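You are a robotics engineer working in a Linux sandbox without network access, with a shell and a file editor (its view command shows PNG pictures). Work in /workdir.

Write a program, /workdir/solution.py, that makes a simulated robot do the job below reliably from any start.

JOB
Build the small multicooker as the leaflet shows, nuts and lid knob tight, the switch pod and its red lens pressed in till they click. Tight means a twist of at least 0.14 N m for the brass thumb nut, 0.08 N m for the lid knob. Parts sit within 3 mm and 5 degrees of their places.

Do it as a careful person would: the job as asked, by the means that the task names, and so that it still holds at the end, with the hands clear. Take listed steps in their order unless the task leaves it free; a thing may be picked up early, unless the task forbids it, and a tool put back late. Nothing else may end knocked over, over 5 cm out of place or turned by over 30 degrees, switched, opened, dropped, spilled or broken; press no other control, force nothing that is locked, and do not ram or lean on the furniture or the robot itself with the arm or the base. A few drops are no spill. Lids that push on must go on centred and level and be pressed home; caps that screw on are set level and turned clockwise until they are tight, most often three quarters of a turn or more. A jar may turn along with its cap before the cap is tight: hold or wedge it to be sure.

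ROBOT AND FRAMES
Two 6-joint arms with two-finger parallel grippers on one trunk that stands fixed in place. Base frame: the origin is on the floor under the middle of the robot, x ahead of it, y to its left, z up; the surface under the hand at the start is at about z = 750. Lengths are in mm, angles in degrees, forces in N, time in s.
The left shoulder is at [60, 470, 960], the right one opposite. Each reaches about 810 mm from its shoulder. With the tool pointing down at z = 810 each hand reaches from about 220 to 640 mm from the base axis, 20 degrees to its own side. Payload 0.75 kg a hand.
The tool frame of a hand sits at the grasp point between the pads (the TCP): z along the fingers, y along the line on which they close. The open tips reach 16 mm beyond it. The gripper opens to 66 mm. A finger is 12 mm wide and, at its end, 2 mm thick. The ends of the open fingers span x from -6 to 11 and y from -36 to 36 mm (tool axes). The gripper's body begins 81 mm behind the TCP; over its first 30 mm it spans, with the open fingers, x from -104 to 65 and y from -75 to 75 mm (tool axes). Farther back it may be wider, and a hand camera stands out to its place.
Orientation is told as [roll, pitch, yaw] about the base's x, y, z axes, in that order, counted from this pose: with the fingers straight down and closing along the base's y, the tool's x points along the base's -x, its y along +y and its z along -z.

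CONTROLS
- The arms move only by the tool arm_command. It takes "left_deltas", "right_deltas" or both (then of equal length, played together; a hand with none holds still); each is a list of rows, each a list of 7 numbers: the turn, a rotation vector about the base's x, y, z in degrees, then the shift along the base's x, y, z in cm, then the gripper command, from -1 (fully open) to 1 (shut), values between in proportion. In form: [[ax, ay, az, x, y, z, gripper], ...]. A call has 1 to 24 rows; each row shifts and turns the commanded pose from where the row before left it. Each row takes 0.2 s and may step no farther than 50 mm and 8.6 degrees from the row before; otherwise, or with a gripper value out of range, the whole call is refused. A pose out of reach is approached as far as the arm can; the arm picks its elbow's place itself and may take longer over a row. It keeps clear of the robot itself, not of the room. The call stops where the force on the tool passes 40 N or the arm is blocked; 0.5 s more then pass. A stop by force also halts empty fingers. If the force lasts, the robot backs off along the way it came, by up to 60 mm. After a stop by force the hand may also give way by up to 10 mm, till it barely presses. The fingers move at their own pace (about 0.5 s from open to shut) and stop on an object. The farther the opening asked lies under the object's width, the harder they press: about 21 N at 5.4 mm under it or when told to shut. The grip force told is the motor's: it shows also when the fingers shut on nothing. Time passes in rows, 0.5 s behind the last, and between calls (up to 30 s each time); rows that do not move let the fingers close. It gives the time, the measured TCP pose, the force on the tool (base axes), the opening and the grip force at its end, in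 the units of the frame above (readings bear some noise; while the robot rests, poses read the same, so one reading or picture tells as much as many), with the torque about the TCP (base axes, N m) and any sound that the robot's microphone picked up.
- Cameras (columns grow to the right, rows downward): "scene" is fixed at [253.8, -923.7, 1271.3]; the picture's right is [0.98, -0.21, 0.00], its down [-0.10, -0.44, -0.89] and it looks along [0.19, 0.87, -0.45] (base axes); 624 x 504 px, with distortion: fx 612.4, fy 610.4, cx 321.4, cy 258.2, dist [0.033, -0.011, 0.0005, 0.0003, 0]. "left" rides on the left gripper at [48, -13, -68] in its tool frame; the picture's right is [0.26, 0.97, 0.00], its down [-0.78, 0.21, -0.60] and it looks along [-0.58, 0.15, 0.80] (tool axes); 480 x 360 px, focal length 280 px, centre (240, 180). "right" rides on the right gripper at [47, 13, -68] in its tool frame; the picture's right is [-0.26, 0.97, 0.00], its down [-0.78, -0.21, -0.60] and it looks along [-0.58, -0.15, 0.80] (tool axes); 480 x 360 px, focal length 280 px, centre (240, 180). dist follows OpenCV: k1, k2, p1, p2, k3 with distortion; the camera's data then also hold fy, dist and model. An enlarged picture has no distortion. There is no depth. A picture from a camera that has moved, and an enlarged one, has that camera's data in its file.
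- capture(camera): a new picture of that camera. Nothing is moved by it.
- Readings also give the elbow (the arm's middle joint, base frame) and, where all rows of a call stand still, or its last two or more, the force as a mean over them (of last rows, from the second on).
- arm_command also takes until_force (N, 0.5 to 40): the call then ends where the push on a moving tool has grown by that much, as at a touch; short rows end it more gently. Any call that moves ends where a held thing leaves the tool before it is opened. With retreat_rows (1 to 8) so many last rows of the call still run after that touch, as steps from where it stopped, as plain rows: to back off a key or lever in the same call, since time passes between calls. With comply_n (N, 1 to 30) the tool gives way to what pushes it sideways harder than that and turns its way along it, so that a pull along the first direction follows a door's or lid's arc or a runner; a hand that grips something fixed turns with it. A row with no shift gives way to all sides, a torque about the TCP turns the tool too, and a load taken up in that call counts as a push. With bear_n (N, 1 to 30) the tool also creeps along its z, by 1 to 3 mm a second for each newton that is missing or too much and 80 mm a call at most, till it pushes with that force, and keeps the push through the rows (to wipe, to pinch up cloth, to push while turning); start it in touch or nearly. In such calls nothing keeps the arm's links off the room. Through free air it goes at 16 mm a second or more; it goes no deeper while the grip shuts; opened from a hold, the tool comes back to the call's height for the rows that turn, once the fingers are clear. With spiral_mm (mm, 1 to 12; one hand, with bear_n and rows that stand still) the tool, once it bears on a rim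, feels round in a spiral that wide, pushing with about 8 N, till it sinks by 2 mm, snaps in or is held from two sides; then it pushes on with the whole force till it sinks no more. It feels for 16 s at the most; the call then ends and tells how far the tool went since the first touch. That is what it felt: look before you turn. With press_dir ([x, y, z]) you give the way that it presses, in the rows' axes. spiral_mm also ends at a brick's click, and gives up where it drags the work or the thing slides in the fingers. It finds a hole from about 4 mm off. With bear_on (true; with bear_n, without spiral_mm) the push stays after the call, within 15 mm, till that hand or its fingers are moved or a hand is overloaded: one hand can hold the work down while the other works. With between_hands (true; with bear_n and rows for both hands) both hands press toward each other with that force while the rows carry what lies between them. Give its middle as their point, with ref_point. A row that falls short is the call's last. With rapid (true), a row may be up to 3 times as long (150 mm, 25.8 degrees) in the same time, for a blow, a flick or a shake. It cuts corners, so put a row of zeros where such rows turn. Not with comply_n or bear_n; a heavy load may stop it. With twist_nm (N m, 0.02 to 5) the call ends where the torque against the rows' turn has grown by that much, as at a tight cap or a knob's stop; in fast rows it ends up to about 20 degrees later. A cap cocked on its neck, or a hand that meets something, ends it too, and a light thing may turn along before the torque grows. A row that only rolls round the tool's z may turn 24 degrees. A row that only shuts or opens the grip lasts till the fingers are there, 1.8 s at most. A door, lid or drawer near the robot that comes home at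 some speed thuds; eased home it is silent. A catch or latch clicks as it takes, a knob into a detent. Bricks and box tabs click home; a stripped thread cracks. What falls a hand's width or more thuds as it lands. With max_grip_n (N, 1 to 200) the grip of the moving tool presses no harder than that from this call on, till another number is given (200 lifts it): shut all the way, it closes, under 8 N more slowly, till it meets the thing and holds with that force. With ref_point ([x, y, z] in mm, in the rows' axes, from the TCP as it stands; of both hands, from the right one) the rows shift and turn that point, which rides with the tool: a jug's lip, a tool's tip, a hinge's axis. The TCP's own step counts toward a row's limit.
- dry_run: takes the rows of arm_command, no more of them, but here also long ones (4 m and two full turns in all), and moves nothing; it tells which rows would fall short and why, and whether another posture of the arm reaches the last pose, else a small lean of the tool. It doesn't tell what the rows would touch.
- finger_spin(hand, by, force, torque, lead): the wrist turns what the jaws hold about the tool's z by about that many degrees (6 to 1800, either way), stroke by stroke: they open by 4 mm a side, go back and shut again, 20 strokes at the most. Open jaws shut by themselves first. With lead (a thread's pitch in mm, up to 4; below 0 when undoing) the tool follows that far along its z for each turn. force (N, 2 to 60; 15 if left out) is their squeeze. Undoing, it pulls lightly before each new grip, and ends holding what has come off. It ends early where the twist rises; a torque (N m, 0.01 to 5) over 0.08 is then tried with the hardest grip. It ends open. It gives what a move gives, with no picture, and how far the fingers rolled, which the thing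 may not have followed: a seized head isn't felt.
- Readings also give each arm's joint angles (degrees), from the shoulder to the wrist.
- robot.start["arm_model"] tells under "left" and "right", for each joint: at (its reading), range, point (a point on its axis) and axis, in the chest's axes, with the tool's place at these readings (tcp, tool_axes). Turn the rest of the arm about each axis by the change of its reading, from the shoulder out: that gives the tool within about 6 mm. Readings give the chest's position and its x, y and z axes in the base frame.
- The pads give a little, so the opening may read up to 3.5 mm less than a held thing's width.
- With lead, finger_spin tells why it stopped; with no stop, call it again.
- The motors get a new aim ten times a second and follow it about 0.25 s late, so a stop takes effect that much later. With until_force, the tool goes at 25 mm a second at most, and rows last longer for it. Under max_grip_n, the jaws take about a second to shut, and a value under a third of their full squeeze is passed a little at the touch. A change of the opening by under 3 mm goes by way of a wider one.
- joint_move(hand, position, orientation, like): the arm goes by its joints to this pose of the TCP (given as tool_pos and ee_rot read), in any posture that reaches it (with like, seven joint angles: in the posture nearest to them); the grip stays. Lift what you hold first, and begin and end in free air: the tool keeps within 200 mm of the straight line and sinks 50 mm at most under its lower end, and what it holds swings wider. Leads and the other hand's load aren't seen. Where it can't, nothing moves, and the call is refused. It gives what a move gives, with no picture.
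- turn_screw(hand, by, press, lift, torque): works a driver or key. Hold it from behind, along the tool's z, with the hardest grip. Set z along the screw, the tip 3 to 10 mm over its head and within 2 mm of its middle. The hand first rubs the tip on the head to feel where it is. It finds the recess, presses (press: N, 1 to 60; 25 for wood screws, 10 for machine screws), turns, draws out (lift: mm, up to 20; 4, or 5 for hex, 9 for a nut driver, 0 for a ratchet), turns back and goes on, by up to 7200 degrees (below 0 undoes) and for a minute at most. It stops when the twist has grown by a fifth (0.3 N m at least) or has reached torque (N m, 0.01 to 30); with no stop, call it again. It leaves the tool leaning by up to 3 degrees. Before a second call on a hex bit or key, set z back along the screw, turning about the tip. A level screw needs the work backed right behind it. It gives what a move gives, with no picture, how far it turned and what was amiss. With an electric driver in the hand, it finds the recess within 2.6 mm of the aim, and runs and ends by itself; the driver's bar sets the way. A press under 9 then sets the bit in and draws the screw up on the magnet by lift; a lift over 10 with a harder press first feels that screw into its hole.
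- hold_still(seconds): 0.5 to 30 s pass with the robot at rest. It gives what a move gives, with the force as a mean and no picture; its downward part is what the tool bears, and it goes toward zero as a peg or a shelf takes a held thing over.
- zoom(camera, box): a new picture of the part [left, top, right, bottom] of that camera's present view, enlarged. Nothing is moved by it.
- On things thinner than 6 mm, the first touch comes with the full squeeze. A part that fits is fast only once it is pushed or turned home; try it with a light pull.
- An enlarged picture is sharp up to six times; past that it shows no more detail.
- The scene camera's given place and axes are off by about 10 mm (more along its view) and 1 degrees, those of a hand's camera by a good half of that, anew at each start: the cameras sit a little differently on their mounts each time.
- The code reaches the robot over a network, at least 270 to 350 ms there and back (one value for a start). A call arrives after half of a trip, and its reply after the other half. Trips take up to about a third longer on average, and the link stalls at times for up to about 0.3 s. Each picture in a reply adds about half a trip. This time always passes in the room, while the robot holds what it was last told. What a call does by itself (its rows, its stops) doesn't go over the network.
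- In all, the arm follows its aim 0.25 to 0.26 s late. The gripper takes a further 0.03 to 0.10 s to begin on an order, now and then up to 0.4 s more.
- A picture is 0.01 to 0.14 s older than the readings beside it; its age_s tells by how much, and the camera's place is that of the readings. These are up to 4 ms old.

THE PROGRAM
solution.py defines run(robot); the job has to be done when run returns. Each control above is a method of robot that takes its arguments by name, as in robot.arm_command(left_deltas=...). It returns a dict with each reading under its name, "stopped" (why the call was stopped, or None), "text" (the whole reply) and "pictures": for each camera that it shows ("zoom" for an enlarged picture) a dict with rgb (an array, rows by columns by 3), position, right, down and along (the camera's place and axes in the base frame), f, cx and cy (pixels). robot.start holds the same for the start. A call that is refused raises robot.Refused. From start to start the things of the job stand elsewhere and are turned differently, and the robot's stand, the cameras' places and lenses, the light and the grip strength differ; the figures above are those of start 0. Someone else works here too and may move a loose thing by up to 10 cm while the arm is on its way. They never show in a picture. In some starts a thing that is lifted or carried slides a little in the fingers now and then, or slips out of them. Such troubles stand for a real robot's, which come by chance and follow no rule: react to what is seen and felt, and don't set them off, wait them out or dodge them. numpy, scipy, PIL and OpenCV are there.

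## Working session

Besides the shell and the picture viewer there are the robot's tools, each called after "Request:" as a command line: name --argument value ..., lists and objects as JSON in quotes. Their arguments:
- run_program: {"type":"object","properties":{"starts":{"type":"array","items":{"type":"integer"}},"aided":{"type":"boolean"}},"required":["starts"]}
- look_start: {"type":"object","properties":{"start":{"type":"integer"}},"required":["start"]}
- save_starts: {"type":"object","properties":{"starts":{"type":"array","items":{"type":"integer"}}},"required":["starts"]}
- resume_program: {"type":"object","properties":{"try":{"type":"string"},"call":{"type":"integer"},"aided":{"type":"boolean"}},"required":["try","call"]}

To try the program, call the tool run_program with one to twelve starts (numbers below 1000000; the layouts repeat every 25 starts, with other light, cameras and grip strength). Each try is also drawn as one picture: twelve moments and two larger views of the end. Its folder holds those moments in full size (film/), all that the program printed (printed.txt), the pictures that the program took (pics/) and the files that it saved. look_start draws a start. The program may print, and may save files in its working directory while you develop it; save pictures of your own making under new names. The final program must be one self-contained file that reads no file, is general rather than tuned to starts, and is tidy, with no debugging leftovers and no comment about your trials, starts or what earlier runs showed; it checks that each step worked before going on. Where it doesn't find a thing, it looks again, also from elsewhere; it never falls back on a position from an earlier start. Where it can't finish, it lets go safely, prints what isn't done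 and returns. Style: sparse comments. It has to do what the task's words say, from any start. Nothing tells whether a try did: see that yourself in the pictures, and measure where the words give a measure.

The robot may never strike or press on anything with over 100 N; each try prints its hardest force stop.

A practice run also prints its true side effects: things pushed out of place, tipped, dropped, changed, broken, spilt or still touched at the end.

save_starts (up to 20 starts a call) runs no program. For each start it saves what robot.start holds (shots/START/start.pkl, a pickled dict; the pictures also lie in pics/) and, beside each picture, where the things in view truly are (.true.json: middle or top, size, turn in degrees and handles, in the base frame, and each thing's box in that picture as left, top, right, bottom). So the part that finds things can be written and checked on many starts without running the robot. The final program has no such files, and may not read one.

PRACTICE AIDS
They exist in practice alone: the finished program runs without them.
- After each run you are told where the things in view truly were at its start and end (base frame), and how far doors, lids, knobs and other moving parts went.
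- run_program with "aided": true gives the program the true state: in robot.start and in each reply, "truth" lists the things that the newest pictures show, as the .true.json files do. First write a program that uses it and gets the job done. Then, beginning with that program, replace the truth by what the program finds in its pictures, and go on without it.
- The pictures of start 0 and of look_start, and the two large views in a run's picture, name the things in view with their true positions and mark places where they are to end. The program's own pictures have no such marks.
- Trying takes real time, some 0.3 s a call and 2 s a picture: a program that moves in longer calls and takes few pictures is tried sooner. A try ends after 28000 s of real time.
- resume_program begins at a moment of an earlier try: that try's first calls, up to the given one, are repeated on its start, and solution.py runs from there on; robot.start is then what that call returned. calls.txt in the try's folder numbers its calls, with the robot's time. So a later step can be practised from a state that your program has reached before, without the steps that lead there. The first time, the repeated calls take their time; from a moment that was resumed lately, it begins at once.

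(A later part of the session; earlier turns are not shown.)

```bash
cd /workdir && cat src/f_parts.py && cat tmp/e1.py && cat tools/dbg.py tools/build.py
```

```text
# ---------------------------------------------------------------- the parts
# Each shape stands on z = 0 as it does in the cooker; the pod's side is toward -x.

POSTS = [rot(2, a)[:2, 0] * 66.0 for a in (0, 120, 240)]


def mirrored(points):
    return [(x, side * y, z) for x, y, z in points for side in (1, -1)]


BASE = Shape(
    Turned(GREEN, [(77.0, 3.0), (86.0, 3.0, 1), (86.0, 19.0, 1), (78.8, 19.0), (78.8, 25.0), (77.0, 25.0)]),
    Turned(STEEL, [(0, 0), (60, 0), (60, 3), (77.0, 3.0), (77.0, 19.1), (15.5, 19.1), (15.5, 24.1), (13.6, 24.1), (13.6, 19.1), (0, 19.1)]),
    *[Turned(STEEL, [(0, 19.1), (3, 19.1), (3, 44.9), (1.8, 46.1), (0, 46.1)], at) for at in POSTS],
    *walls(GREEN, (-125.6, -90.4), (-28.6, 28.6), (10.2, 20.2), 1.9),
    box(GREEN, (-128.2, -80), (-31.2, 31.2), (3.8, 10.2)),
    Block(GREEN, mirrored([(x, y, z) for x in (-86.5, -78.9) for y, z in ((14.8, 18.0), (14.8, 22.0), (12.0, 26.1))])))
SPACER = Shape(Turned(PALE, [(4.6, 0), (7.95, 0), (7.95, 14), (4.6, 14), (3.6, 13), (3.6, 1)]))
SPRING = Shape(Turned(STEEL, [(9.7, 0), (11.9, 0), (11.9, 15.8), (9.7, 15.8)]))
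PLATE = Shape(
    Turned(STEEL, [(19.3, 0), (50.0, 0, 2), (50.0, 14.0, 1), (19.3, 14.0, 0.8)]),
    *[Turned(STEEL, [(3.8, 0), (9.2, 0), (9.2, 5.0), (3.8, 5.0)], at) for at in POSTS],
    *[box(STEEL, (46, 61), (-7.7, 7.7), (0, 4.9), turn) for turn in (0, 120, 240)])
NUT = Shape(Turned(BRASS, [(4.3, 0), (9.1, 0), (9.85, 2.5), (9.85, 15.5), (9.1, 18), (4.3, 18), (3.3, 17.4), (3.3, 0.6)]))
THERMOSTAT = Shape(Turned(BRASS, [(0, 12.0), (16.0, 12.0), (16.0, 23.0, 1), (0, 23.0)]),
                   Turned(DARK, [(0, 0), (6.3, 0), (7.8, 1.5), (7.8, 12.0), (0, 12.0)]))
SHELL = Shape(
    Turned(PALE, [(80.2, 0), (83.3, 0), (83.3, 80.3), (80.2, 80.3)]),
    Turned(GREEN, [(73.7, 80.3), (84.1, 80.3), (84.1, 88), (73.7, 88)]),
    *walls(GREEN, (-21.6, 21.6), (86.4, 115.8), (31.5, 46.5), 2), box(GREEN, (-21.6, 21.6), (81, 115.8), (28.5, 31.5)),
    *walls(GREEN, (-31.3, 31.3), (-109.4, -88.3), (31.5, 46.5), 2), box(GREEN, (-31.3, 31.3), (-109.4, -81), (28.5, 31.5)))
POD = Shape(box(PALE, (-14.0, 14.0), (-25.0, 25.0), (0, 39.5)),
            Turned(PALE, [(8.2, 39.5), (10.0, 39.5), (10.0, 45.5), (8.2, 45.5)]),
            box(GREEN, (-20.9, -14.0), (-11.7, 11.7), (18.0, 23.0)))
LENS = Shape(Turned(RED, [(0, 0), (7.0, 0, 0.6), (7.0, 16.0), (6.0, 18.5), (3.5, 20.4), (0, 21)]))
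POT = Shape(Turned(DARK, [(0, 0), (38.0, 0), (52.0, 10), (62.0, 25), (68.0, 45), (71.7, 76), (68.7, 76), (65.2, 45),
                          (59.5, 26), (50, 12), (37, 3), (0, 3)]))
LID = Shape(Turned(STEEL, [(0, 0), (66.0, 0), (66.0, 6.0), (75.5, 6.1), (75.5, 7.5), (56, 13.5), (33, 18.0), (11.1, 19.7),
                           (11.1, 31.7), (3, 31.7), (3, 40), (2, 41), (0, 41)]))
KNOB = Shape(Turned(GREEN, [(3.3, 0), (11.0, 0), (11.0, 13.0), (16.8, 13.0), (16.8, 22.9), (15.0, 25), (0, 25), (0, 10), (3.3, 10)]))
CUP = Shape(*walls(STEEL, (-18, 18), (-12, 12), (2, 36), 2.0), box(STEEL, (-18, 18), (-12, 12), (0, 2)))
HOLDER = Shape(*walls(PINK, (-28, 28), (-8, 8), (2, 46), 2.0), box(PINK, (-28, 28), (-8, 8), (0, 2)))
PADDLE = Shape(
    Block(PALE, mirrored([(s * x, 3.1, z) for s in (1, -1) for x, z in ((17, 0), (23, 8), (23, 45), (8, 68))])),
    Block(PALE, mirrored([(s * x, 4, z) for s in (1, -1) for x, z in ((8, 68), (10, 125), (8.3, 130.7), (3, 134.7))])))

# The mat and what is fixed on it, about the place where the base is laid out.
MAT_LOW, MAT_HIGH = np.array([-175.5, -441.0]), np.array([183.5, 441.0])
MAT = Shape(box(BLUE, *zip(MAT_LOW, MAT_HIGH), (-12, 0)))
STAND = np.array([149.0, 0, 0])
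FIXTURES = Shape(
    Turned(WOOD, [(10.0, 0), (15.0, 0), (15.0, 14.0), (10.0, 14.0)], (-73.0, 172.0)),
    *[Turned(WOOD, [(0, 0), (2.5, 0), (2.5, 12.0), (0, 12.0)], (-135.0, y)) for y in (142.0, 190.0, 238.0)],
    *walls(WOOD, (141.0, 159.0), (-28.0, 28.0), (0, 25.0), 4.0))


# ---------------------------------------------------------------- the hand, in the tool's frame

TIP = np.array([2.7, 0, 16.0])
BLADE = np.array([(-2.3, 0, 16), (7.7, 0, 16), (-2.3, 1.5, 16), (7.7, 1.5, 16), (17.2, 22, -30), (-18, 22, -30),
                  (22.3, 6.7, -55), (-26.5, 6.7, -55), (22.3, 27, -55), (-26.5, 27, -55)])
KNUCKLE = np.array([(x, y, z) for x, z in ((16, -33), (30, -42), (33, -58), (0, -58)) for y in (5, 28)], float)


def finger_corners(opening, grown=0.0, pieces=(BLADE, KNUCKLE)):
    return [(p + grown * np.sign(p - p[:4].mean(0) + EZ) + EY * opening / 2) * [1, side, 1]
            for p in pieces for side in (1, -1)]


OPEN_FINGERS = Shape(*[Block(DARK, corners, False) for corners in finger_corners(FULL_OPEN, pieces=[BLADE])])
FINGER = Shape(*[Block(DARK, corners) for corners in finger_corners(0, 1.2)[::2]])


def finger_balls():
    balls = []
    for z in (15, 12, 8, 3, -4, -13, -25, -38, -52, -66):
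        back = 16 - z
        radius = min(0.8 + 0.17 * back, 11)
        low, high = -2.3 - 0.34 * min(back, 70) + radius, 7.7 + 0.21 * back + 8 * (z < -30) - radius
        balls += [(x, s * (0.095 * back + radius), z, radius + 0.06 * back) for x in np.linspace(low, high, 3) for s in (1, -1)]
    return np.array(balls)


FINGER_BALLS = finger_balls()
BODY_BALLS = np.array(
    [(-2, y, -88, 30) for y in range(-56, 57, 28)] + [(51, y, -79, 19) for y in (-13, 13)]
    + [(30, 0, -88, 24), (-5, 0, -120, 40), (-3, 0, -160, 38), (0, 0, -200, 40)]
    + [(x, y, z, 22) for x, z in ((-98, -111), (-77, -121), (-52, -124)) for y in (-11, 11)], float)


def hand_balls(opening):
    """Balls (x, y, z, radius) that cover the hand with some room to spare."""
    return np.r_[FINGER_BALLS + np.sign(FINGER_BALLS) * [0, opening / 2, 0, 0], BODY_BALLS]


# ---------------------------------------------------------------- how parts rest and are held

SPARE = 9.0


class Grip:
    """The tool's pose in a part's frame, the width between the fingers there and what speaks against it."""

    def __init__(self, T, width, cost=0.0):
        self.T, self.width, self.cost = T, width, cost
        self.opening = min(width + SPARE, FULL_OPEN)


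LEANS = np.arange(-90, 90.1, 7.5)


def pinches(point, width, yaws=(0,), leans=LEANS, beyond=3.0, cost=0.0, frame=np.eye(3)):
    """Grips whose finger tips reach `beyond` the point."""
    return [Grip(pose(point - R @ (TIP - beyond * EZ), R), width, cost)
            for yaw in yaws for lean in leans for R in [frame @ tool_axes(yaw, lean)]]


def rim_pinches(radius, z, width, beyond, slope=0.0, around=360):
    """Grips across a rim, their tips sloping inward by `slope`."""
    return [grip for a in range(0, around, 15) for grip in pinches(
        rot(2, a) @ [radius, 0, z], width, (90, 270), np.arange(-45, 61, 7.5), beyond, frame=rot(2, a) @ rot(1, slope))]


def screw_pinch(z, width):
    """The upright grip that has the part on the wrist's axis and the finger tips at this height."""
    return [Grip(pose([0, 0, z + TIP[2]], tool_axes(0)), width)]


def end_pinches(height):
    return pinches(EZ * height / 2, height, leans=(0,), cost=2.0, frame=rot(0, 90))


class Kind:
    """A sort of part: its shape, the poses in which it looks alike, the ways it can rest and be held."""

    def __init__(self, name, shape, turns, grips, rests=(), reversible=False):
        self.name, self.shape, self.turns, self.reversible = name, shape, turns, reversible
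        self.round, self.middle = turns == 24, EZ * shape.centre
        self.alike = pose((0, 0, 0), rot(2, np.arange(turns) * 360 / turns))
        if reversible:
            self.alike = np.r_[self.alike, self.alike @ pose(2 * self.middle, rot(0, 180))]
        self.rests, self.sway = [np.eye(3)] + list(rests), 1.5 if name == "paddle" else 0.4
        self.candidates = grips
        self.hull = shape.points[ConvexHull(shape.points).vertices]
        points = shape.points[::len(shape.points) // 200 + 1]
        self.balls = np.c_[points, np.full(len(points), np.clip(shape.radius / 15, 1, 6))]

    def grips(self):
        """Those grips which the open hand can take without touching the part."""
        def free(grip):
            balls = np.vstack([hand_balls(grip.opening) - [0, 0, back, 0] for back in (0, 10, 25)])
            return np.all(self.shape.distance(apply(grip.T, balls[:, :3]), 45) > balls[:, 3])
        return [grip for grip in self.candidates if free(grip)]

    def matched(self, T, like):
        """Of the poses that look the same as T, the one turned most like `like`."""
        Ts = T @ self.alike
        T = Ts[np.einsum("nij,ij->n", Ts[:, :3, :3], like[:3, :3]).argmax()]
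        M = T[:3, :3].T @ like[:3, :3]
        return T @ pose(R=rot(2, self.round * np.degrees(np.arctan2(M[1, 0] - M[0, 1], M[0, 0] + M[1, 1]))))

    def headings(self, rest, step):
        """The turns about the vertical that make it look different when it rests in this way."""
        if abs(rest[2, 2]) > 0.99:
            return np.zeros(1) if self.round else np.arange(0, 360 / self.turns, step)
        return np.arange(0, 180 if self.reversible else 360, step)


LYING, ON_EDGE, UPENDED = rot(0, 90), rot(1, 90), rot(0, 180)
QUARTERS = (0, 90, 180, 270)
KINDS = {kind.name: kind for kind in (
    Kind("base", BASE, 1, pinches([-108, 0, 15.0], 57.2, (0, 180), np.arange(-30, 46, 7.5), 1.5)),
    Kind("shell", SHELL, 1, rim_pinches(78.9, 82, 10.4, 14, -1.5)),
    Kind("pot", POT, 24, rim_pinches(69.4, 69, 3.0, 5, 12, 15), [UPENDED]),
    Kind("lid", LID, 24, pinches([0, 0, 26.5], 22.2)),
    Kind("plate", PLATE, 3, rim_pinches(34.6, 9, 30.7, 3.5, around=120)),
    Kind("paddle", PADDLE, 2, pinches([0, 0, 118.0], 8, beyond=6) + pinches([0, 0, 118.0], 19.5, (90,), beyond=5, cost=0.5)
         + pinches([0, 0, 120.0], 20.5, (79, 101), beyond=6, cost=2)
         + pinches([0, 0, 120.0], 21, (68, 112), beyond=7, cost=4) + pinches([0, 0, 120.0], 21, (60, 120), beyond=8, cost=7), [LYING]),
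    Kind("holder", HOLDER, 2, pinches([0, 0, 38.0], 16, beyond=4) + pinches([0, 0, 36.0], 56, (90,), beyond=4)
         + pinches([0, 0, 25.0], 56, (90,), cost=1), [LYING, ON_EDGE, UPENDED]),
    Kind("pod", POD, 1, pinches([0, 0, 30.0], 50, (0, 180), beyond=5) + pinches([0, 0, 34.0], 28, (90, 270), beyond=5, cost=0.5)
         + pinches([0, 0, 34.0], 33, (70, 110, 250, 290), cost=8) + pinches([0, 0, 34.0], 55, (-18, 18, 162, 198), cost=8),
         [ON_EDGE.T, LYING, LYING.T, ON_EDGE]),
    Kind("cup", CUP, 2, pinches([0, 0, 28.0], 24, beyond=4) + pinches([0, 0, 28.0], 36, (90,), beyond=4)
         + pinches([0, 0, 20.0], 24, cost=1) + pinches([0, 0, 20.0], 36, (90,), cost=1), [LYING, ON_EDGE, UPENDED]),
    Kind("knob", KNOB, 24, screw_pinch(13.5, 33.6) + pinches([0, 0, 18.0], 33.6, leans=np.arange(-180, 180, 7.5)), [UPENDED, LYING, rot(0, 66)]),
    Kind("thermostat", THERMOSTAT, 24, pinches([0, 0, 19.0], 32, beyond=2.5)
         + pinches([0, 0, 17.5], 32, leans=np.arange(-180, 180, 7.5), cost=1), [UPENDED, rot(0, 53), LYING]),
    Kind("nut", NUT, 24, screw_pinch(10.5, 19.6) + pinches([0, 0, 13.0], 19.6) + pinches([0, 0, 9.0], 19.6, cost=1) + end_pinches(18), [LYING], True),
    Kind("lens", LENS, 24, pinches([0, 0, 14.0], 14, beyond=2.5) + pinches([0, 0, 10.0], 14, leans=np.arange(-180, 180, 7.5), cost=1),
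         [LYING]),
    Kind("spring", SPRING, 24, pinches([0, 0, 11.0], 23.6) + pinches([0, 0, 12.5], 23.6, beyond=2, cost=0.5)
         + end_pinches(16), [LYING], True),
    Kind("spacer", SPACER, 24, pinches([0, 0, 8.0], 16, beyond=2.5) + end_pinches(14), [LYING], True))}
COUNTS = {name: 3 if name in ("nut", "spacer") else 1 for name in KINDS}
def main(job):
    step=STEPS[job.done]; base=job.world.all('base')[0]; hand=job.hands[0]; rig=job.rig; nut=hand.held; side=hand.chain.side
    def H(): return (hand.tool@hand.hold)[:3,3]-(base.T@step.seat)[:3,3]
    def roll(to,pace,width,**o):
        hand.width=width; by=to-side*hand.aim[5]; n=int(abs(by)/pace)+1; z=hand.command(hand.aim)[:3,2]
        st=rig.send({hand:[hand.row()]+[hand.row(np.r_[z*by/n,0,0,0])]*n},**o)
        if not st: hand.aim=np.r_[hand.aim[:5],side*to]
        say('roll',to,'q6 %.0f'%hand.q[5],H(),'F',hand.force,'M',rig.reply['left_wrist_torque'],hand.opening,rig.reply['left_grasp_force'],NOW[0]); return st
    def centre():
        step=gap(hand.command(hand.aim),hand.command(hand.q)); hand.aim=hand.q; rig.send({hand:[hand.row(step)]})
    def fit():
        b0=base.T; v=[job.look_closely(hand,(base.T@step.seat)[:3,3]+10*EZ,28),job.look(hand)]; job.find_parent(step,v,job.world.solids(),2.); say('BASE',gap(b0,base.T))
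    roll(160,23,0); centre()
    for stroke in range(10):
        roll(-160,23,29)
        if roll(160,23,16.5,twist_nm=.08): break
    rig.set_fingers(hand,29); fit(); roll(-100,23,29); save(job,'near')
    for tq in (.1,.2,.3):
        for k in range(3):
            st=roll(side*hand.q[5]+40,3,0,twist_nm=tq)
            if st: break
        r=rig.take(rig.robot.hold_still(seconds=1)); say('M',r['left_wrist_torque']); fit()
    job.release(hand); job.look(hand)
import pickle as _pk, time as _tm, base64 as _b64, traceback as _tb
LOG=[]; NOW=[0]; CALL=[0]; STOP=99; RESUME=None
np.set_printoptions(suppress=True,precision=1,linewidth=200)
_out=open('trace.txt','w')
def say(*a): print('%4d'%CALL[0],*a,file=_out,flush=True)
_print=print
def print(*a,**k):
    _print(*a,**k)
    if 'file' not in k: say('##',*a)
class Counting:
    def __init__(s,r): s._r=r; s.start=r.start; s.Refused=r.Refused
    def __getattr__(s,n):
        def f(**k):
            CALL[0]+=1; r=getattr(s._r,n)(**k); s.last=r; NOW[0]=r.get('time_s',NOW[0])
            if r.get('stopped'): say('STOPPED',n,r['stopped'])
            snd=[l for l in r['text'].split('\n') if 'sound' in l.lower() or 'heard' in l.lower()]
            if snd: say('SOUND',snd)
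            return r
        return f
def state(job):
    W=job.world
    return dict(call=CALL[0],x=job.rig.cal.x,P=job.rig.cal.P,hands=[((h.aim,h.lessons),h.drift,h.width,job.white[h],W.things.index(h.held) if h.held else None,h.hold,(h.grip.T,h.grip.width) if h.grip else None) for h in job.hands],origin=W.origin,things=[(t.T,t.built) for t in W.things],leaflet=W.leaflet.corners if W.leaflet else None,site=job.site,kept=job.kept,done=job.done,lens={n:{k:(v if k!='rgb' else v.shape) for k,v in p.items()} for n,p in job.rig.robot.start['pictures'].items()},model=job.rig.robot.start['arm_model'])
def restore(job,S):
    job.rig.cal.x,job.rig.cal.P=S['x'],S['P']; W=job.world=World(S['origin']); W.leaflet=Block(PALE,S['leaflet']) if S['leaflet'] is not None else None
    for t,(T,b) in zip(W.things,S['things']): t.T,t.built=T,b
    for h,(aim,drift,width,white,held,hold,grip) in zip(job.hands,S['hands']):
        (h.aim,h.lessons),h.drift,h.width,job.white[h],h.hold=aim,drift,width,white,hold; h.held=None if held is None else W.things[held]; h.grip=Grip(*grip) if grip else None
    job.site,job.kept,job.done=S['site'],S['kept'],S['done']; CALL[0]=S['call']
def hook(cls,name,after=None,before=None):
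    f=getattr(cls,name)
    def g(self,*a,**k):
        c=before(self,*a,**k) if before else None
        r=f(self,*a,**k)
        if after: after(self,r,c,*a,**k)
        return r
    setattr(cls,name,g)
def save(job,tag):
    _pk.dump(state(job),open('state_%d.pkl'%CALL[0],'wb')); say('=====',tag,'t=%.0f cpu=%.0f wall=%.0f'%(NOW[0],_tm.process_time(),_tm.time()-T0))
def _view(self,v,c,hand,picture,camera):
    v.call=CALL[0]; W=self.world
    LOG.append(dict(call=picture.get('call',CALL[0]),hand=hand.name,camera=camera,f=v.f,middle=v.middle,white=v.white,opening=hand.opening,tool=camera@inv(self.rig.cal.mount(hand.name)),held=W.things.index(hand.held) if hand.held else None,hold=hand.hold,q=hand.q,things=[t.T for t in W.things] if W else None))
hook(Worker,'view_of',_view)
hook(Rig,'shoot',lambda s,r,c,*a,**k:r.update(call=CALL[0]))
hook(Worker,'travel',lambda s,r,c,h,G:say('travel',h.name,G[:3,3].round(),'err',gap(G,h.tool)))
hook(Worker,'settle',lambda s,r,c,h,*a,**k:say('  settle',r,CALL[0]-c),lambda *a,**k:CALL[0])
hook(Worker,'confirm',lambda s,r,c,t,h:say('confirm',t.kind.name,r,gap(c,t.T),'tilt %.0f'%tilt_of(t.T),'drift',gap(inv(h.drift)@h.tool,h.tool)),lambda s,t,h:t.T)
hook(Worker,'size_up',lambda s,r,c,h,*a:say('  size_up %.2f'%r.share,'len %d'%r.length,gap(inv(h.grip.T),h.hold),'open %.1f'%h.opening))
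hook(Worker,'pick',lambda s,r,c,t,m:say('picked',r,'open %.1f of %.1f'%(m.hand.opening,m.grip.width)),lambda s,t,m:say('PICK',t.kind.name,m.hand.name,t.middle.round(),'tilt %.0f'%(180-tilt_of(t.T@m.grip.T)),'->','seat' if m.final else m.goal[:3,3].round(),'tilt %.0f'%(180-tilt_of(m.goal@m.grip.T))))
hook(Worker,'find',lambda s,r,c,ts,*a:say('found',[(t.kind.name,*t.middle.round().astype(int).tolist(),round(tilt_of(t.T))) for t in ts]))
hook(Job,'build',lambda s,r,c,st:say('built',st.name),lambda s,st:(save(s,st.name),s.done<STOP or 1/0))
hook(Job,'place_base',lambda s,r,c:say('site',s.site[:3,3],heading(s.site[:3,0]).round(1),'origin',s.world.origin),lambda s:save(s,'base'))
hook(Job,'inspect',lambda s,r,c,*a:say('inspect %.2f'%r[1].share,gap(r[0],r[1].T)))
hook(Job,'line_up',lambda s,r,c,st,h:say('lined up',gap(r,h.tool@h.hold)))
hook(Job,'wiggle',lambda s,r,c,h,seat,z,rad:say('  wiggle',rad,z,gap(seat,h.tool@h.hold),h.force))
_refine=refine; LAST=[None]
def refine(*a,**k):
    LAST[0]=_refine(*a,**k); return LAST[0]
hook(Job,'find_parent',lambda s,r,c,st,*a:say('  parent %.2f'%LAST[0].share,'len %d'%LAST[0].length,gap(c,r)),lambda s,st,*a:s.world.all(st.parent)[0].T@st.seat)
def _line(s,r,c,h,G,*a,**k):
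    if k.get('touching'): say('  touch',gap(G,h.tool),'F',h.force)
hook(Rig,'line',_line)
JL=[]
def _fb(s,ways,**k): return {h:(h.q,h.aim)+h.rows_for(w) for h,w in ways.items()}
def _fa(s,r,c,ways,**k):
    for h,w in ways.items(): JL.append(dict(call=CALL[0],hand=h.name,q0=c[h][0],aim0=c[h][1],rows=c[h][2],aim=c[h][3],at=c[h][4],way=w,q=h.q,learnt=h.aim,k=k,stopped=r,held=h.held is not None,t=NOW[0]))
hook(Rig,'follow',_fa,_fb)
_detect=detect
def detect(w,t,*a,**k):
    r=_detect(w,t,*a,**k)
    if r[0]<.45: say('  detect',t.kind.name,'%.2f'%r[0],None if r[1] is None else r[1][:3,3].round())
    return r
_search=search
def search(w,kind,views,spot,others,before=None):
    r=_search(w,kind,views,spot,others,before)
    if before is not None and r[1]: say('  search %.2f share %.2f'%(r[0],r[1].share))
    return r
def run(robot):
    global T0; T0=_tm.time()
    robot=Counting(robot)
    if RESUME:
        S=_pk.loads(_b64.b64decode(RESUME)); robot.start=dict(robot.start,arm_model=S['model'],pictures={n:dict(p,rgb=np.zeros(p['rgb'],np.uint8)) for n,p in S['lens'].items()})
    job=Job(robot)
    if RESUME: restore(job,S)
    try: main(job)
    except Setback as e: print('Not done:',e)
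    except ZeroDivisionError: pass
    except Exception: print(_tb.format_exc()[-900:])
    finally:
        _pk.dump(LOG,open('log.pkl','wb')); _pk.dump(JL,open('joints.pkl','wb'))
        if job.world: save(job,'end')
        _print('done',job.done,'calls',CALL[0],'t=%.0f cpu=%.0f wall=%.0f'%(NOW[0],_tm.process_time(),_tm.time()-T0))
def main(job): job.work()
import sys,glob,base64
src=''.join(open(f).read() for f in sorted(glob.glob('/workdir/src/*.py')))
for extra in sys.argv[1:]:
    if extra.endswith('.pkl'): src+='\nRESUME=%r\n'%base64.b64encode(open(extra,'rb').read())
    elif '=' in extra: src+='\n'+extra+'\n'
    else: src+='\n\n'+open(extra).read()
open('/workdir/solution.py','w').write(src)
compile(src,'solution.py','exec'); print(len(src.splitlines()),'lines')
```

```bash
cd /workdir && cat src/h_plan.py
```

```text
# ---------------------------------------------------------------- planning

class Setback(Exception):
    """Something did not work out, and may be tried again."""


def hover(T, share=1.0):
    """Where the tool waits before it goes to the pose T."""
    return shifted(T, share * (15 * EZ - 45 * T[..., :3, 2]))


def arm_balls(hand, T, balls):
    """The balls that ride on the tool at the poses T, and those of the forearm."""
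    elbow, wrist = (p[..., None, :] for p in hand.chain.links(hand.readings_for(T))[3:5])
    forearm = wrist + np.linspace(0.15, 1, 6)[:, None] * (elbow - wrist)
    centres = np.concatenate([apply(T, balls[..., :3]), forearm], -2)
    radii = np.concatenate([balls[..., 3:], np.full(balls.shape[:-2] + (6, 1), 38.0)], -2)
    return np.concatenate([centres, np.broadcast_to(radii, centres.shape[:-1] + (1,))], -1)


def carried_balls(hand):
    balls = hand_balls(max(hand.width, hand.opening))
    if hand.held is None:
        return balls
    load = hand.held.kind.balls
    return np.r_[balls, np.c_[apply(hand.hold, load[:, :3]), load[:, 3]]]


def strain(hand, T):
    """How awkward the tool poses T are for the arm: infinite where it cannot take them."""
    q = hand.readings_for(T)
    beyond = np.maximum(np.maximum([-120, -80, 50, 0, 30, -90] - q, q - [120, 58, 150, 0, 110, 90]), 0)
    cost = np.sum((beyond / [30, 6, 16, 60, 12, 35]) ** 2, -1)
    return np.where(np.all((q > JOINT_LOW + 0.5) & (q < JOINT_HIGH - 0.5), -1), cost, np.inf)


def route(world, hand, goal, step):
    """Joint readings that lead up, across and down to the goal, no higher than need be."""
    start, balls, skip = hand.tool, carried_balls(hand), [hand.held]

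    def leg(T, q, pace, straight=True):
        return np.clip(hand.track(T, q, pace, straight), JOINT_LOW, JOINT_HIGH)

    def room(way, balls):
        return world.room(arm_balls(hand, hand.tool_at(way), balls), skip, within=15.0).min()

    best = -np.inf, None
    for height in np.arange(max(start[2, 3], goal[2, 3]), 1150, 20.0):
        above = [shifted(T, EZ * (height - T[2, 3])) for T in (start, goal)]
        up = leg(above[0], hand.q, step)
        for straight in (True, False)[hand.held is None:]:
            across = np.r_[up[-1:], leg(above[1], up[-1], 15.0, straight)]
            least = room(across, balls) if np.abs(np.diff(across, axis=0)).max() < 20 else -np.inf
            if least > best[0]:
                across = leg(above[1], up[-1], step, straight)
                best = least, np.r_[up, up[-1:], across, across[-1:], leg(goal, across[-1], min(step, 30.0))]
        if best[0] > 12:
            break
    if best[0] < 2:
        raise Setback("there is no free way for the %s arm" % hand.name)
    return best[1]


def vantage(world, hands, point, distance, avoid=()):
    """The hand and the tool pose for a look at the point, along another line than those in `avoid`."""
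    R = tool_axes(np.arange(0, 360, 20.0)[:, None], np.arange(-36, 37, 9.0)).reshape(-1, 3, 3)
    options = []
    for hand, far in itertools.product(hands, (1, 1.25, 1.6)):
        mount = hand.rig.cal.mount(hand.name)
        sight = R @ mount[:3, :3] @ unit(np.array([0, -0.15, 1]))
        T = pose(point - far * distance * sight - R @ mount[:3, 3], R)
        cost = strain(hand, T) + ((np.degrees(np.arccos(-sight[:, 2])) - 18) / 14) ** 2 + 8 * (far - 1)
        cost += norm(hand.readings_for(T) - hand.q) / 150 + sum(4 * np.exp((sight @ line - 1) * 12) for line in avoid)
        options += [(cost[k], hand, T[k], sight[k]) for k in np.nonzero(cost < np.inf)[0]]
    for _, hand, T, sight in sorted(options, key=lambda o: o[0]):
        if world.room(arm_balls(hand, T, hand_balls(FULL_OPEN)), within=25.0).min() > 20:
            return hand, T, sight
    raise Setback("a place cannot be looked at")


class Move:
    """One way to carry a part: the hand, its grip (a pose in the part's frame) and the pose that the part gets."""

    def __init__(self, hand, grip, goal, final):
        self.hand, self.grip, self.goal, self.final = hand, grip, goal, final


class Planner:
    """Finds how to get a part to a pose, setting it down on the way where the grip or the hand has to change."""
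    DETOUR = 6.0

    def __init__(self, world, hands, thing, kept):
        self.world, self.hands, self.thing, self.kind, self.kept = world, hands, thing, thing.kind, kept
        self.ignored = [thing]
        self.holder = next((hand for hand in hands if hand.held is thing), None)
        self.grips = thing.kind.grips + ([Grip(inv(self.holder.hold), self.holder.grip.width)] if self.holder else [])
        self.poses = np.array([grip.T for grip in self.grips])
        self.balls = np.array([hand_balls(grip.opening) for grip in self.grips])

    def crowding(self, hand, T, index):
        """What it costs that other things are near as the hand goes to the poses T with these grips."""
        room = np.full(len(T), 12.0)
        for poses in (T, hover(T, 0.25), hover(T, 0.6), hover(T), shifted(T, 25 * EZ)):
            for live in np.array_split(np.nonzero(room > 0.7)[0], len(T) // 300 + 1):
                if len(live):
                    balls = arm_balls(hand, poses[live], self.balls[index[live]])
                    room[live] = np.minimum(room[live], self.world.room(balls, self.ignored, within=5.0).min(1))
        return np.where((room > 0.7) & hand.reaches(hover(T)), (np.maximum(4.5 - room, 0) / 2) ** 2, np.inf)

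    def options(self, T, shifts=np.zeros((1, 3)), checked=True, lean=28.0):
        """For the part at T moved by each shift: the cost of each hand and grip, and the look-alike turn to go with it."""
        tools = T @ self.kind.alike[:, None] @ self.poses
        lowest = (np.einsum("sgk,gnk->sgn", tools[..., 2, :3], self.balls[..., :3]) - self.balls[..., 3]).min(2) + tools[..., 2, 3]
        ground = TABLE_Z if checked else apply(T, self.kind.hull)[:, 2].min()
        turn, index = np.nonzero((lowest > ground + 0.7) & (tools[..., 2, 2] < 0.05) & (np.abs(tools[..., 2, 1]) < 0.55))
        tools = tools[turn, index]
        own = np.array([grip.cost for grip in self.grips])[index] + ((180 - tilt_of(tools)) / lean) ** 2 + 25 * tools[:, 2, 1] ** 2
        cost = np.full((len(shifts), len(self.hands), len(self.kind.alike), len(self.grips)), np.inf, np.float32)
        for h, hand in enumerate(self.hands if len(tools) else ()):
            found = own + strain(hand, shifted(tools, shifts[:, None]))
            live = np.nonzero(found[0] < np.inf)[0]
            if checked and len(live):
                found[0, live] += self.crowding(hand, tools[live], index[live])
            cost[:, h, turn, index] = found
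        return cost.min(2), cost.argmin(2)

    def first(self):
        """The options for taking the part from where it is."""
        if self.holder is None:
            return [a[0] for a in self.options(self.thing.T)]
        cost = np.full((len(self.hands), len(self.grips)), np.inf)
        cost[self.hands.index(self.holder), -1] = 0
        return cost, np.zeros(cost.shape, int)

    def blockers(self):
        """The loose things that keep every hand from the part, and the outline of the room that the hand then needs."""
        thing = self.thing
        near = [t for t in self.world.things if t is not thing and t.T is not None and not t.built
                and norm(t.middle - thing.middle) < t.shape.radius + 200]
        near.sort(key=lambda t: t.shape.radius)
        self.ignored = [thing] + near
        if self.options(thing.T)[0].min() == np.inf:
            raise Setback("no hand can get at the %s" % thing.kind.name)
        for other in near[::-1]:
            self.ignored.remove(other)
            if self.options(thing.T)[0].min() == np.inf:
                self.ignored.append(other)
        cost, turn = (a[0] for a in self.options(thing.T))
        h, g = np.unravel_index(cost.argmin(), cost.shape)
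        T = thing.T @ self.kind.alike[turn[h, g]] @ self.poses[g]
        balls = arm_balls(self.hands[h], T, self.balls[g])[:-4]
        return self.ignored[1:], np.vstack([balls[:, :3] + (balls[:, 3:] + 5) * out for out in ring_points(1, 0, 8)])

    def stages(self, rests):
        """Free places on the table: the part's poses there, their costs, and the options at each."""
        world, kind, found = self.world, self.kind, []
        space, spots = world.open_space([self.thing], self.kept), world.spots(10.0).reshape(-1, 3)
        spots = spots[np.min([norm((spots - hand.chain.shoulder)[:, :2]) for hand in self.hands], 0) < 680]
        square = (spots[:, :2] // 60) @ [1, 100]
        for rest, yaw in ((rest, yaw) for rest in rests for yaw in kind.headings(rest, 30)):
            T = shifted(world.laid(kind, rot(2, yaw) @ rest, world.origin), -world.origin)
            outline = apply(T, kind.hull) * [1, 1, 0]
            outline = outline[cv2.convexHull(np.float32(outline[:, :2]), returnPoints=False)[:, 0]]
            outline = np.vstack([outline[::len(outline) // 24 + 1] * k for k in np.linspace(0, 1, int(kind.shape.radius / 18) + 2)])
            free = space(spots[:, None] + outline).min(1)
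            level = np.where(world.inset(spots) > 0, world.inset(spots[:, None] + 0.8 * outline).min(1),
                             -world.inset(spots[:, None] + outline).max(1)) > 8
            price = np.where(level & (free > 12), (np.maximum(45 - free, 0) / 20) ** 2 + 0.5 * (spots[:, 2] < MAT_Z), np.inf)
            order = np.argsort(price)[:np.sum(price < np.inf)]
            chosen = order[np.unique(square[order], return_index=True)[1]]
            if len(chosen):
                cost, turn = self.options(shifted(T, spots[chosen[0]]), spots[chosen] - spots[chosen[0]], False)
                found += zip(shifted(T, spots[chosen]), price[chosen], cost, turn)
        return found

    def plan(self, goal, screwed=False, aside=False):
        """The first move toward the goal; with `aside`, one that ends on the table."""
        last, last_turn = (a[0] for a in self.options(goal, checked=not aside, lean=15.0))
        if screwed:
            last[:, 1:] = np.inf
        first, first_turn = self.first

        def move(h, g, T, turn, final):
            before = self.kind.alike[first_turn[h, g]]
            grip = Grip(before @ self.poses[g], self.grips[g].width)
            return Move(self.hands[h], grip, T @ self.kind.alike[turn[h, g]] @ inv(before), final)

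        direct = first + last + (np.inf if aside else 0)
        least, best = direct.min(), move(*np.unravel_index(direct.argmin(), direct.shape), goal, last_turn, True)
        upright = [] if self.kind.name == "paddle" else self.kind.rests[:1]
        for rests in (upright, upright + [R for R in self.kind.rests if abs(R[2, 2]) < 0.1]):
            if least > self.DETOUR + first.min() + last.min() + 2 and (rests is upright or least == np.inf):
                found = self.detour(self.stages(rests), first, last, least)
                if found:
                    least, best = found[0], move(*found[1:], False)
        if least == np.inf:
            raise Setback("no hand can take the %s to its place" % self.kind.name)
        return best

    def detour(self, stages, first, last, limit):
        """The cheapest way over the stages, if under the limit: its cost, then hand, grip, pose and turns of its first move."""
        if not stages:
            return None
        poses, price, cost, turn = (np.array(column) for column in zip(*stages))
        checked = set()
        for _ in range(40):
            ahead, chain = last, []
            for _ in range(3):
                onward = (cost + ahead).reshape(len(cost), -1)
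                landing = cost + (onward.min(1) + price + self.DETOUR)[:, None, None]
                chain.append((landing.argmin(0), landing.min(0) < last, onward.argmin(1)))
                ahead = np.minimum(last, landing.min(0))
            total = first + landing.min(0)
            if not total.min() < limit:
                return None
            h, g = held = np.unravel_index(total.argmin(), total.shape)
            used = []
            for stage, staged, onward in chain[::-1]:
                if used and not staged[held]:
                    break
                used.append(stage[held])
                held = np.unravel_index(onward[used[-1]], total.shape)
            if checked.issuperset(used):
                return total.min(), h, g, poses[used[0]], turn[used[0]]
            for k in set(used) - checked:
                cost[k], turn[k] = (a[0] for a in self.options(poses[k]))
                checked.add(k)
        return None


def swept_gap(points, start, sites):
    """How far each point stays from the base as it slides from the pose `start` to each of the sites."""
    gaps = []
    for centre, radius in (([0, 0, 0], 87), ([-108, 0, 0], 38)):
        a, run = apply(start, centre)[:2], (apply(sites, [centre])[:, :, :2] - apply(start, centre)[:2])
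        share = np.clip(np.sum((points[:, :2] - a) * run, -1) / (np.sum(run * run, -1) + 1e-9), 0, 1)
        gaps.append(norm(points[:, :2] - a - share[..., None] * run) - radius)
    return np.minimum(*gaps)


def in_the_way(thing, start, sites):
    """For each site, whether the thing would hinder the base on its way there or the cooker's growth."""
    points = apply(thing.T, thing.kind.hull[::len(thing.kind.hull) // 40 + 1])
    early = thing.kind.name in ("spring", "spacer", "plate", "nut", "thermostat")
    moving = norm(sites[:, :3, 3] - start[:3, 3]) > 5
    near = norm(points[:, :2] - sites[:, None, :2, 3]).min(1) < (0 if early else 100 if thing.kind.name == "shell" else 122)
    return near | (moving & (swept_gap(points, start, sites).min(1) < 8))


def choose_site(world, hands):
    """A pose for the base in which one arm reaches the posts and the lid's knob with its tool upright."""
    start = world.all("base")[0].T
    steps = np.array(list(itertools.product(range(-90, 61, 10), range(-345, 346, 15), range(-24, 25, 12))), float)
    sites = pose(start[:3, 3] + steps * [1, 1, 0], rot(2, steps[:, 2]) @ start[:3, :3])
    tools = pose(apply(sites, [(*post, 66) for post in POSTS] + [(0, 0, 180)]), tool_axes(0))
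    elbows = [hand.readings_for(tools)[..., 2].min(1) for hand in hands]
    cost = np.min([np.where(e > 34, (np.maximum(60 - e, 0) / 9) ** 2, np.inf) for e in elbows], 0)
    cost += norm(steps[:, :2]) / 100 + (steps[:, 2] / 24) ** 2 + 2 * steps.any(1)
    cost[(world.inset(sites[:, :3, 3]) < 95) | (world.inset(apply(sites, [(-108, 0, 0)])[:, 0]) < 5)] = np.inf
    sites, cost = sites[cost < np.inf], cost[cost < np.inf]
    fixtures = FIXTURES.points[::20] + world.origin
    cost[swept_gap(fixtures, start, sites).min(1) < 8] += 100
    for thing in world.things:
        if thing.kind.name == "paddle":
            cost += (np.maximum(200 - norm((sites[:, :3, 3] - thing.middle)[:, :2]), 0) / 25) ** 2
        elif thing.kind.name != "base":
            cost += in_the_way(thing, start, sites) * (1.5 + (thing.shape.radius / 35) ** 2 + 10 * (thing.kind.name == "shell"))
    return sites[cost.argmin()]
```

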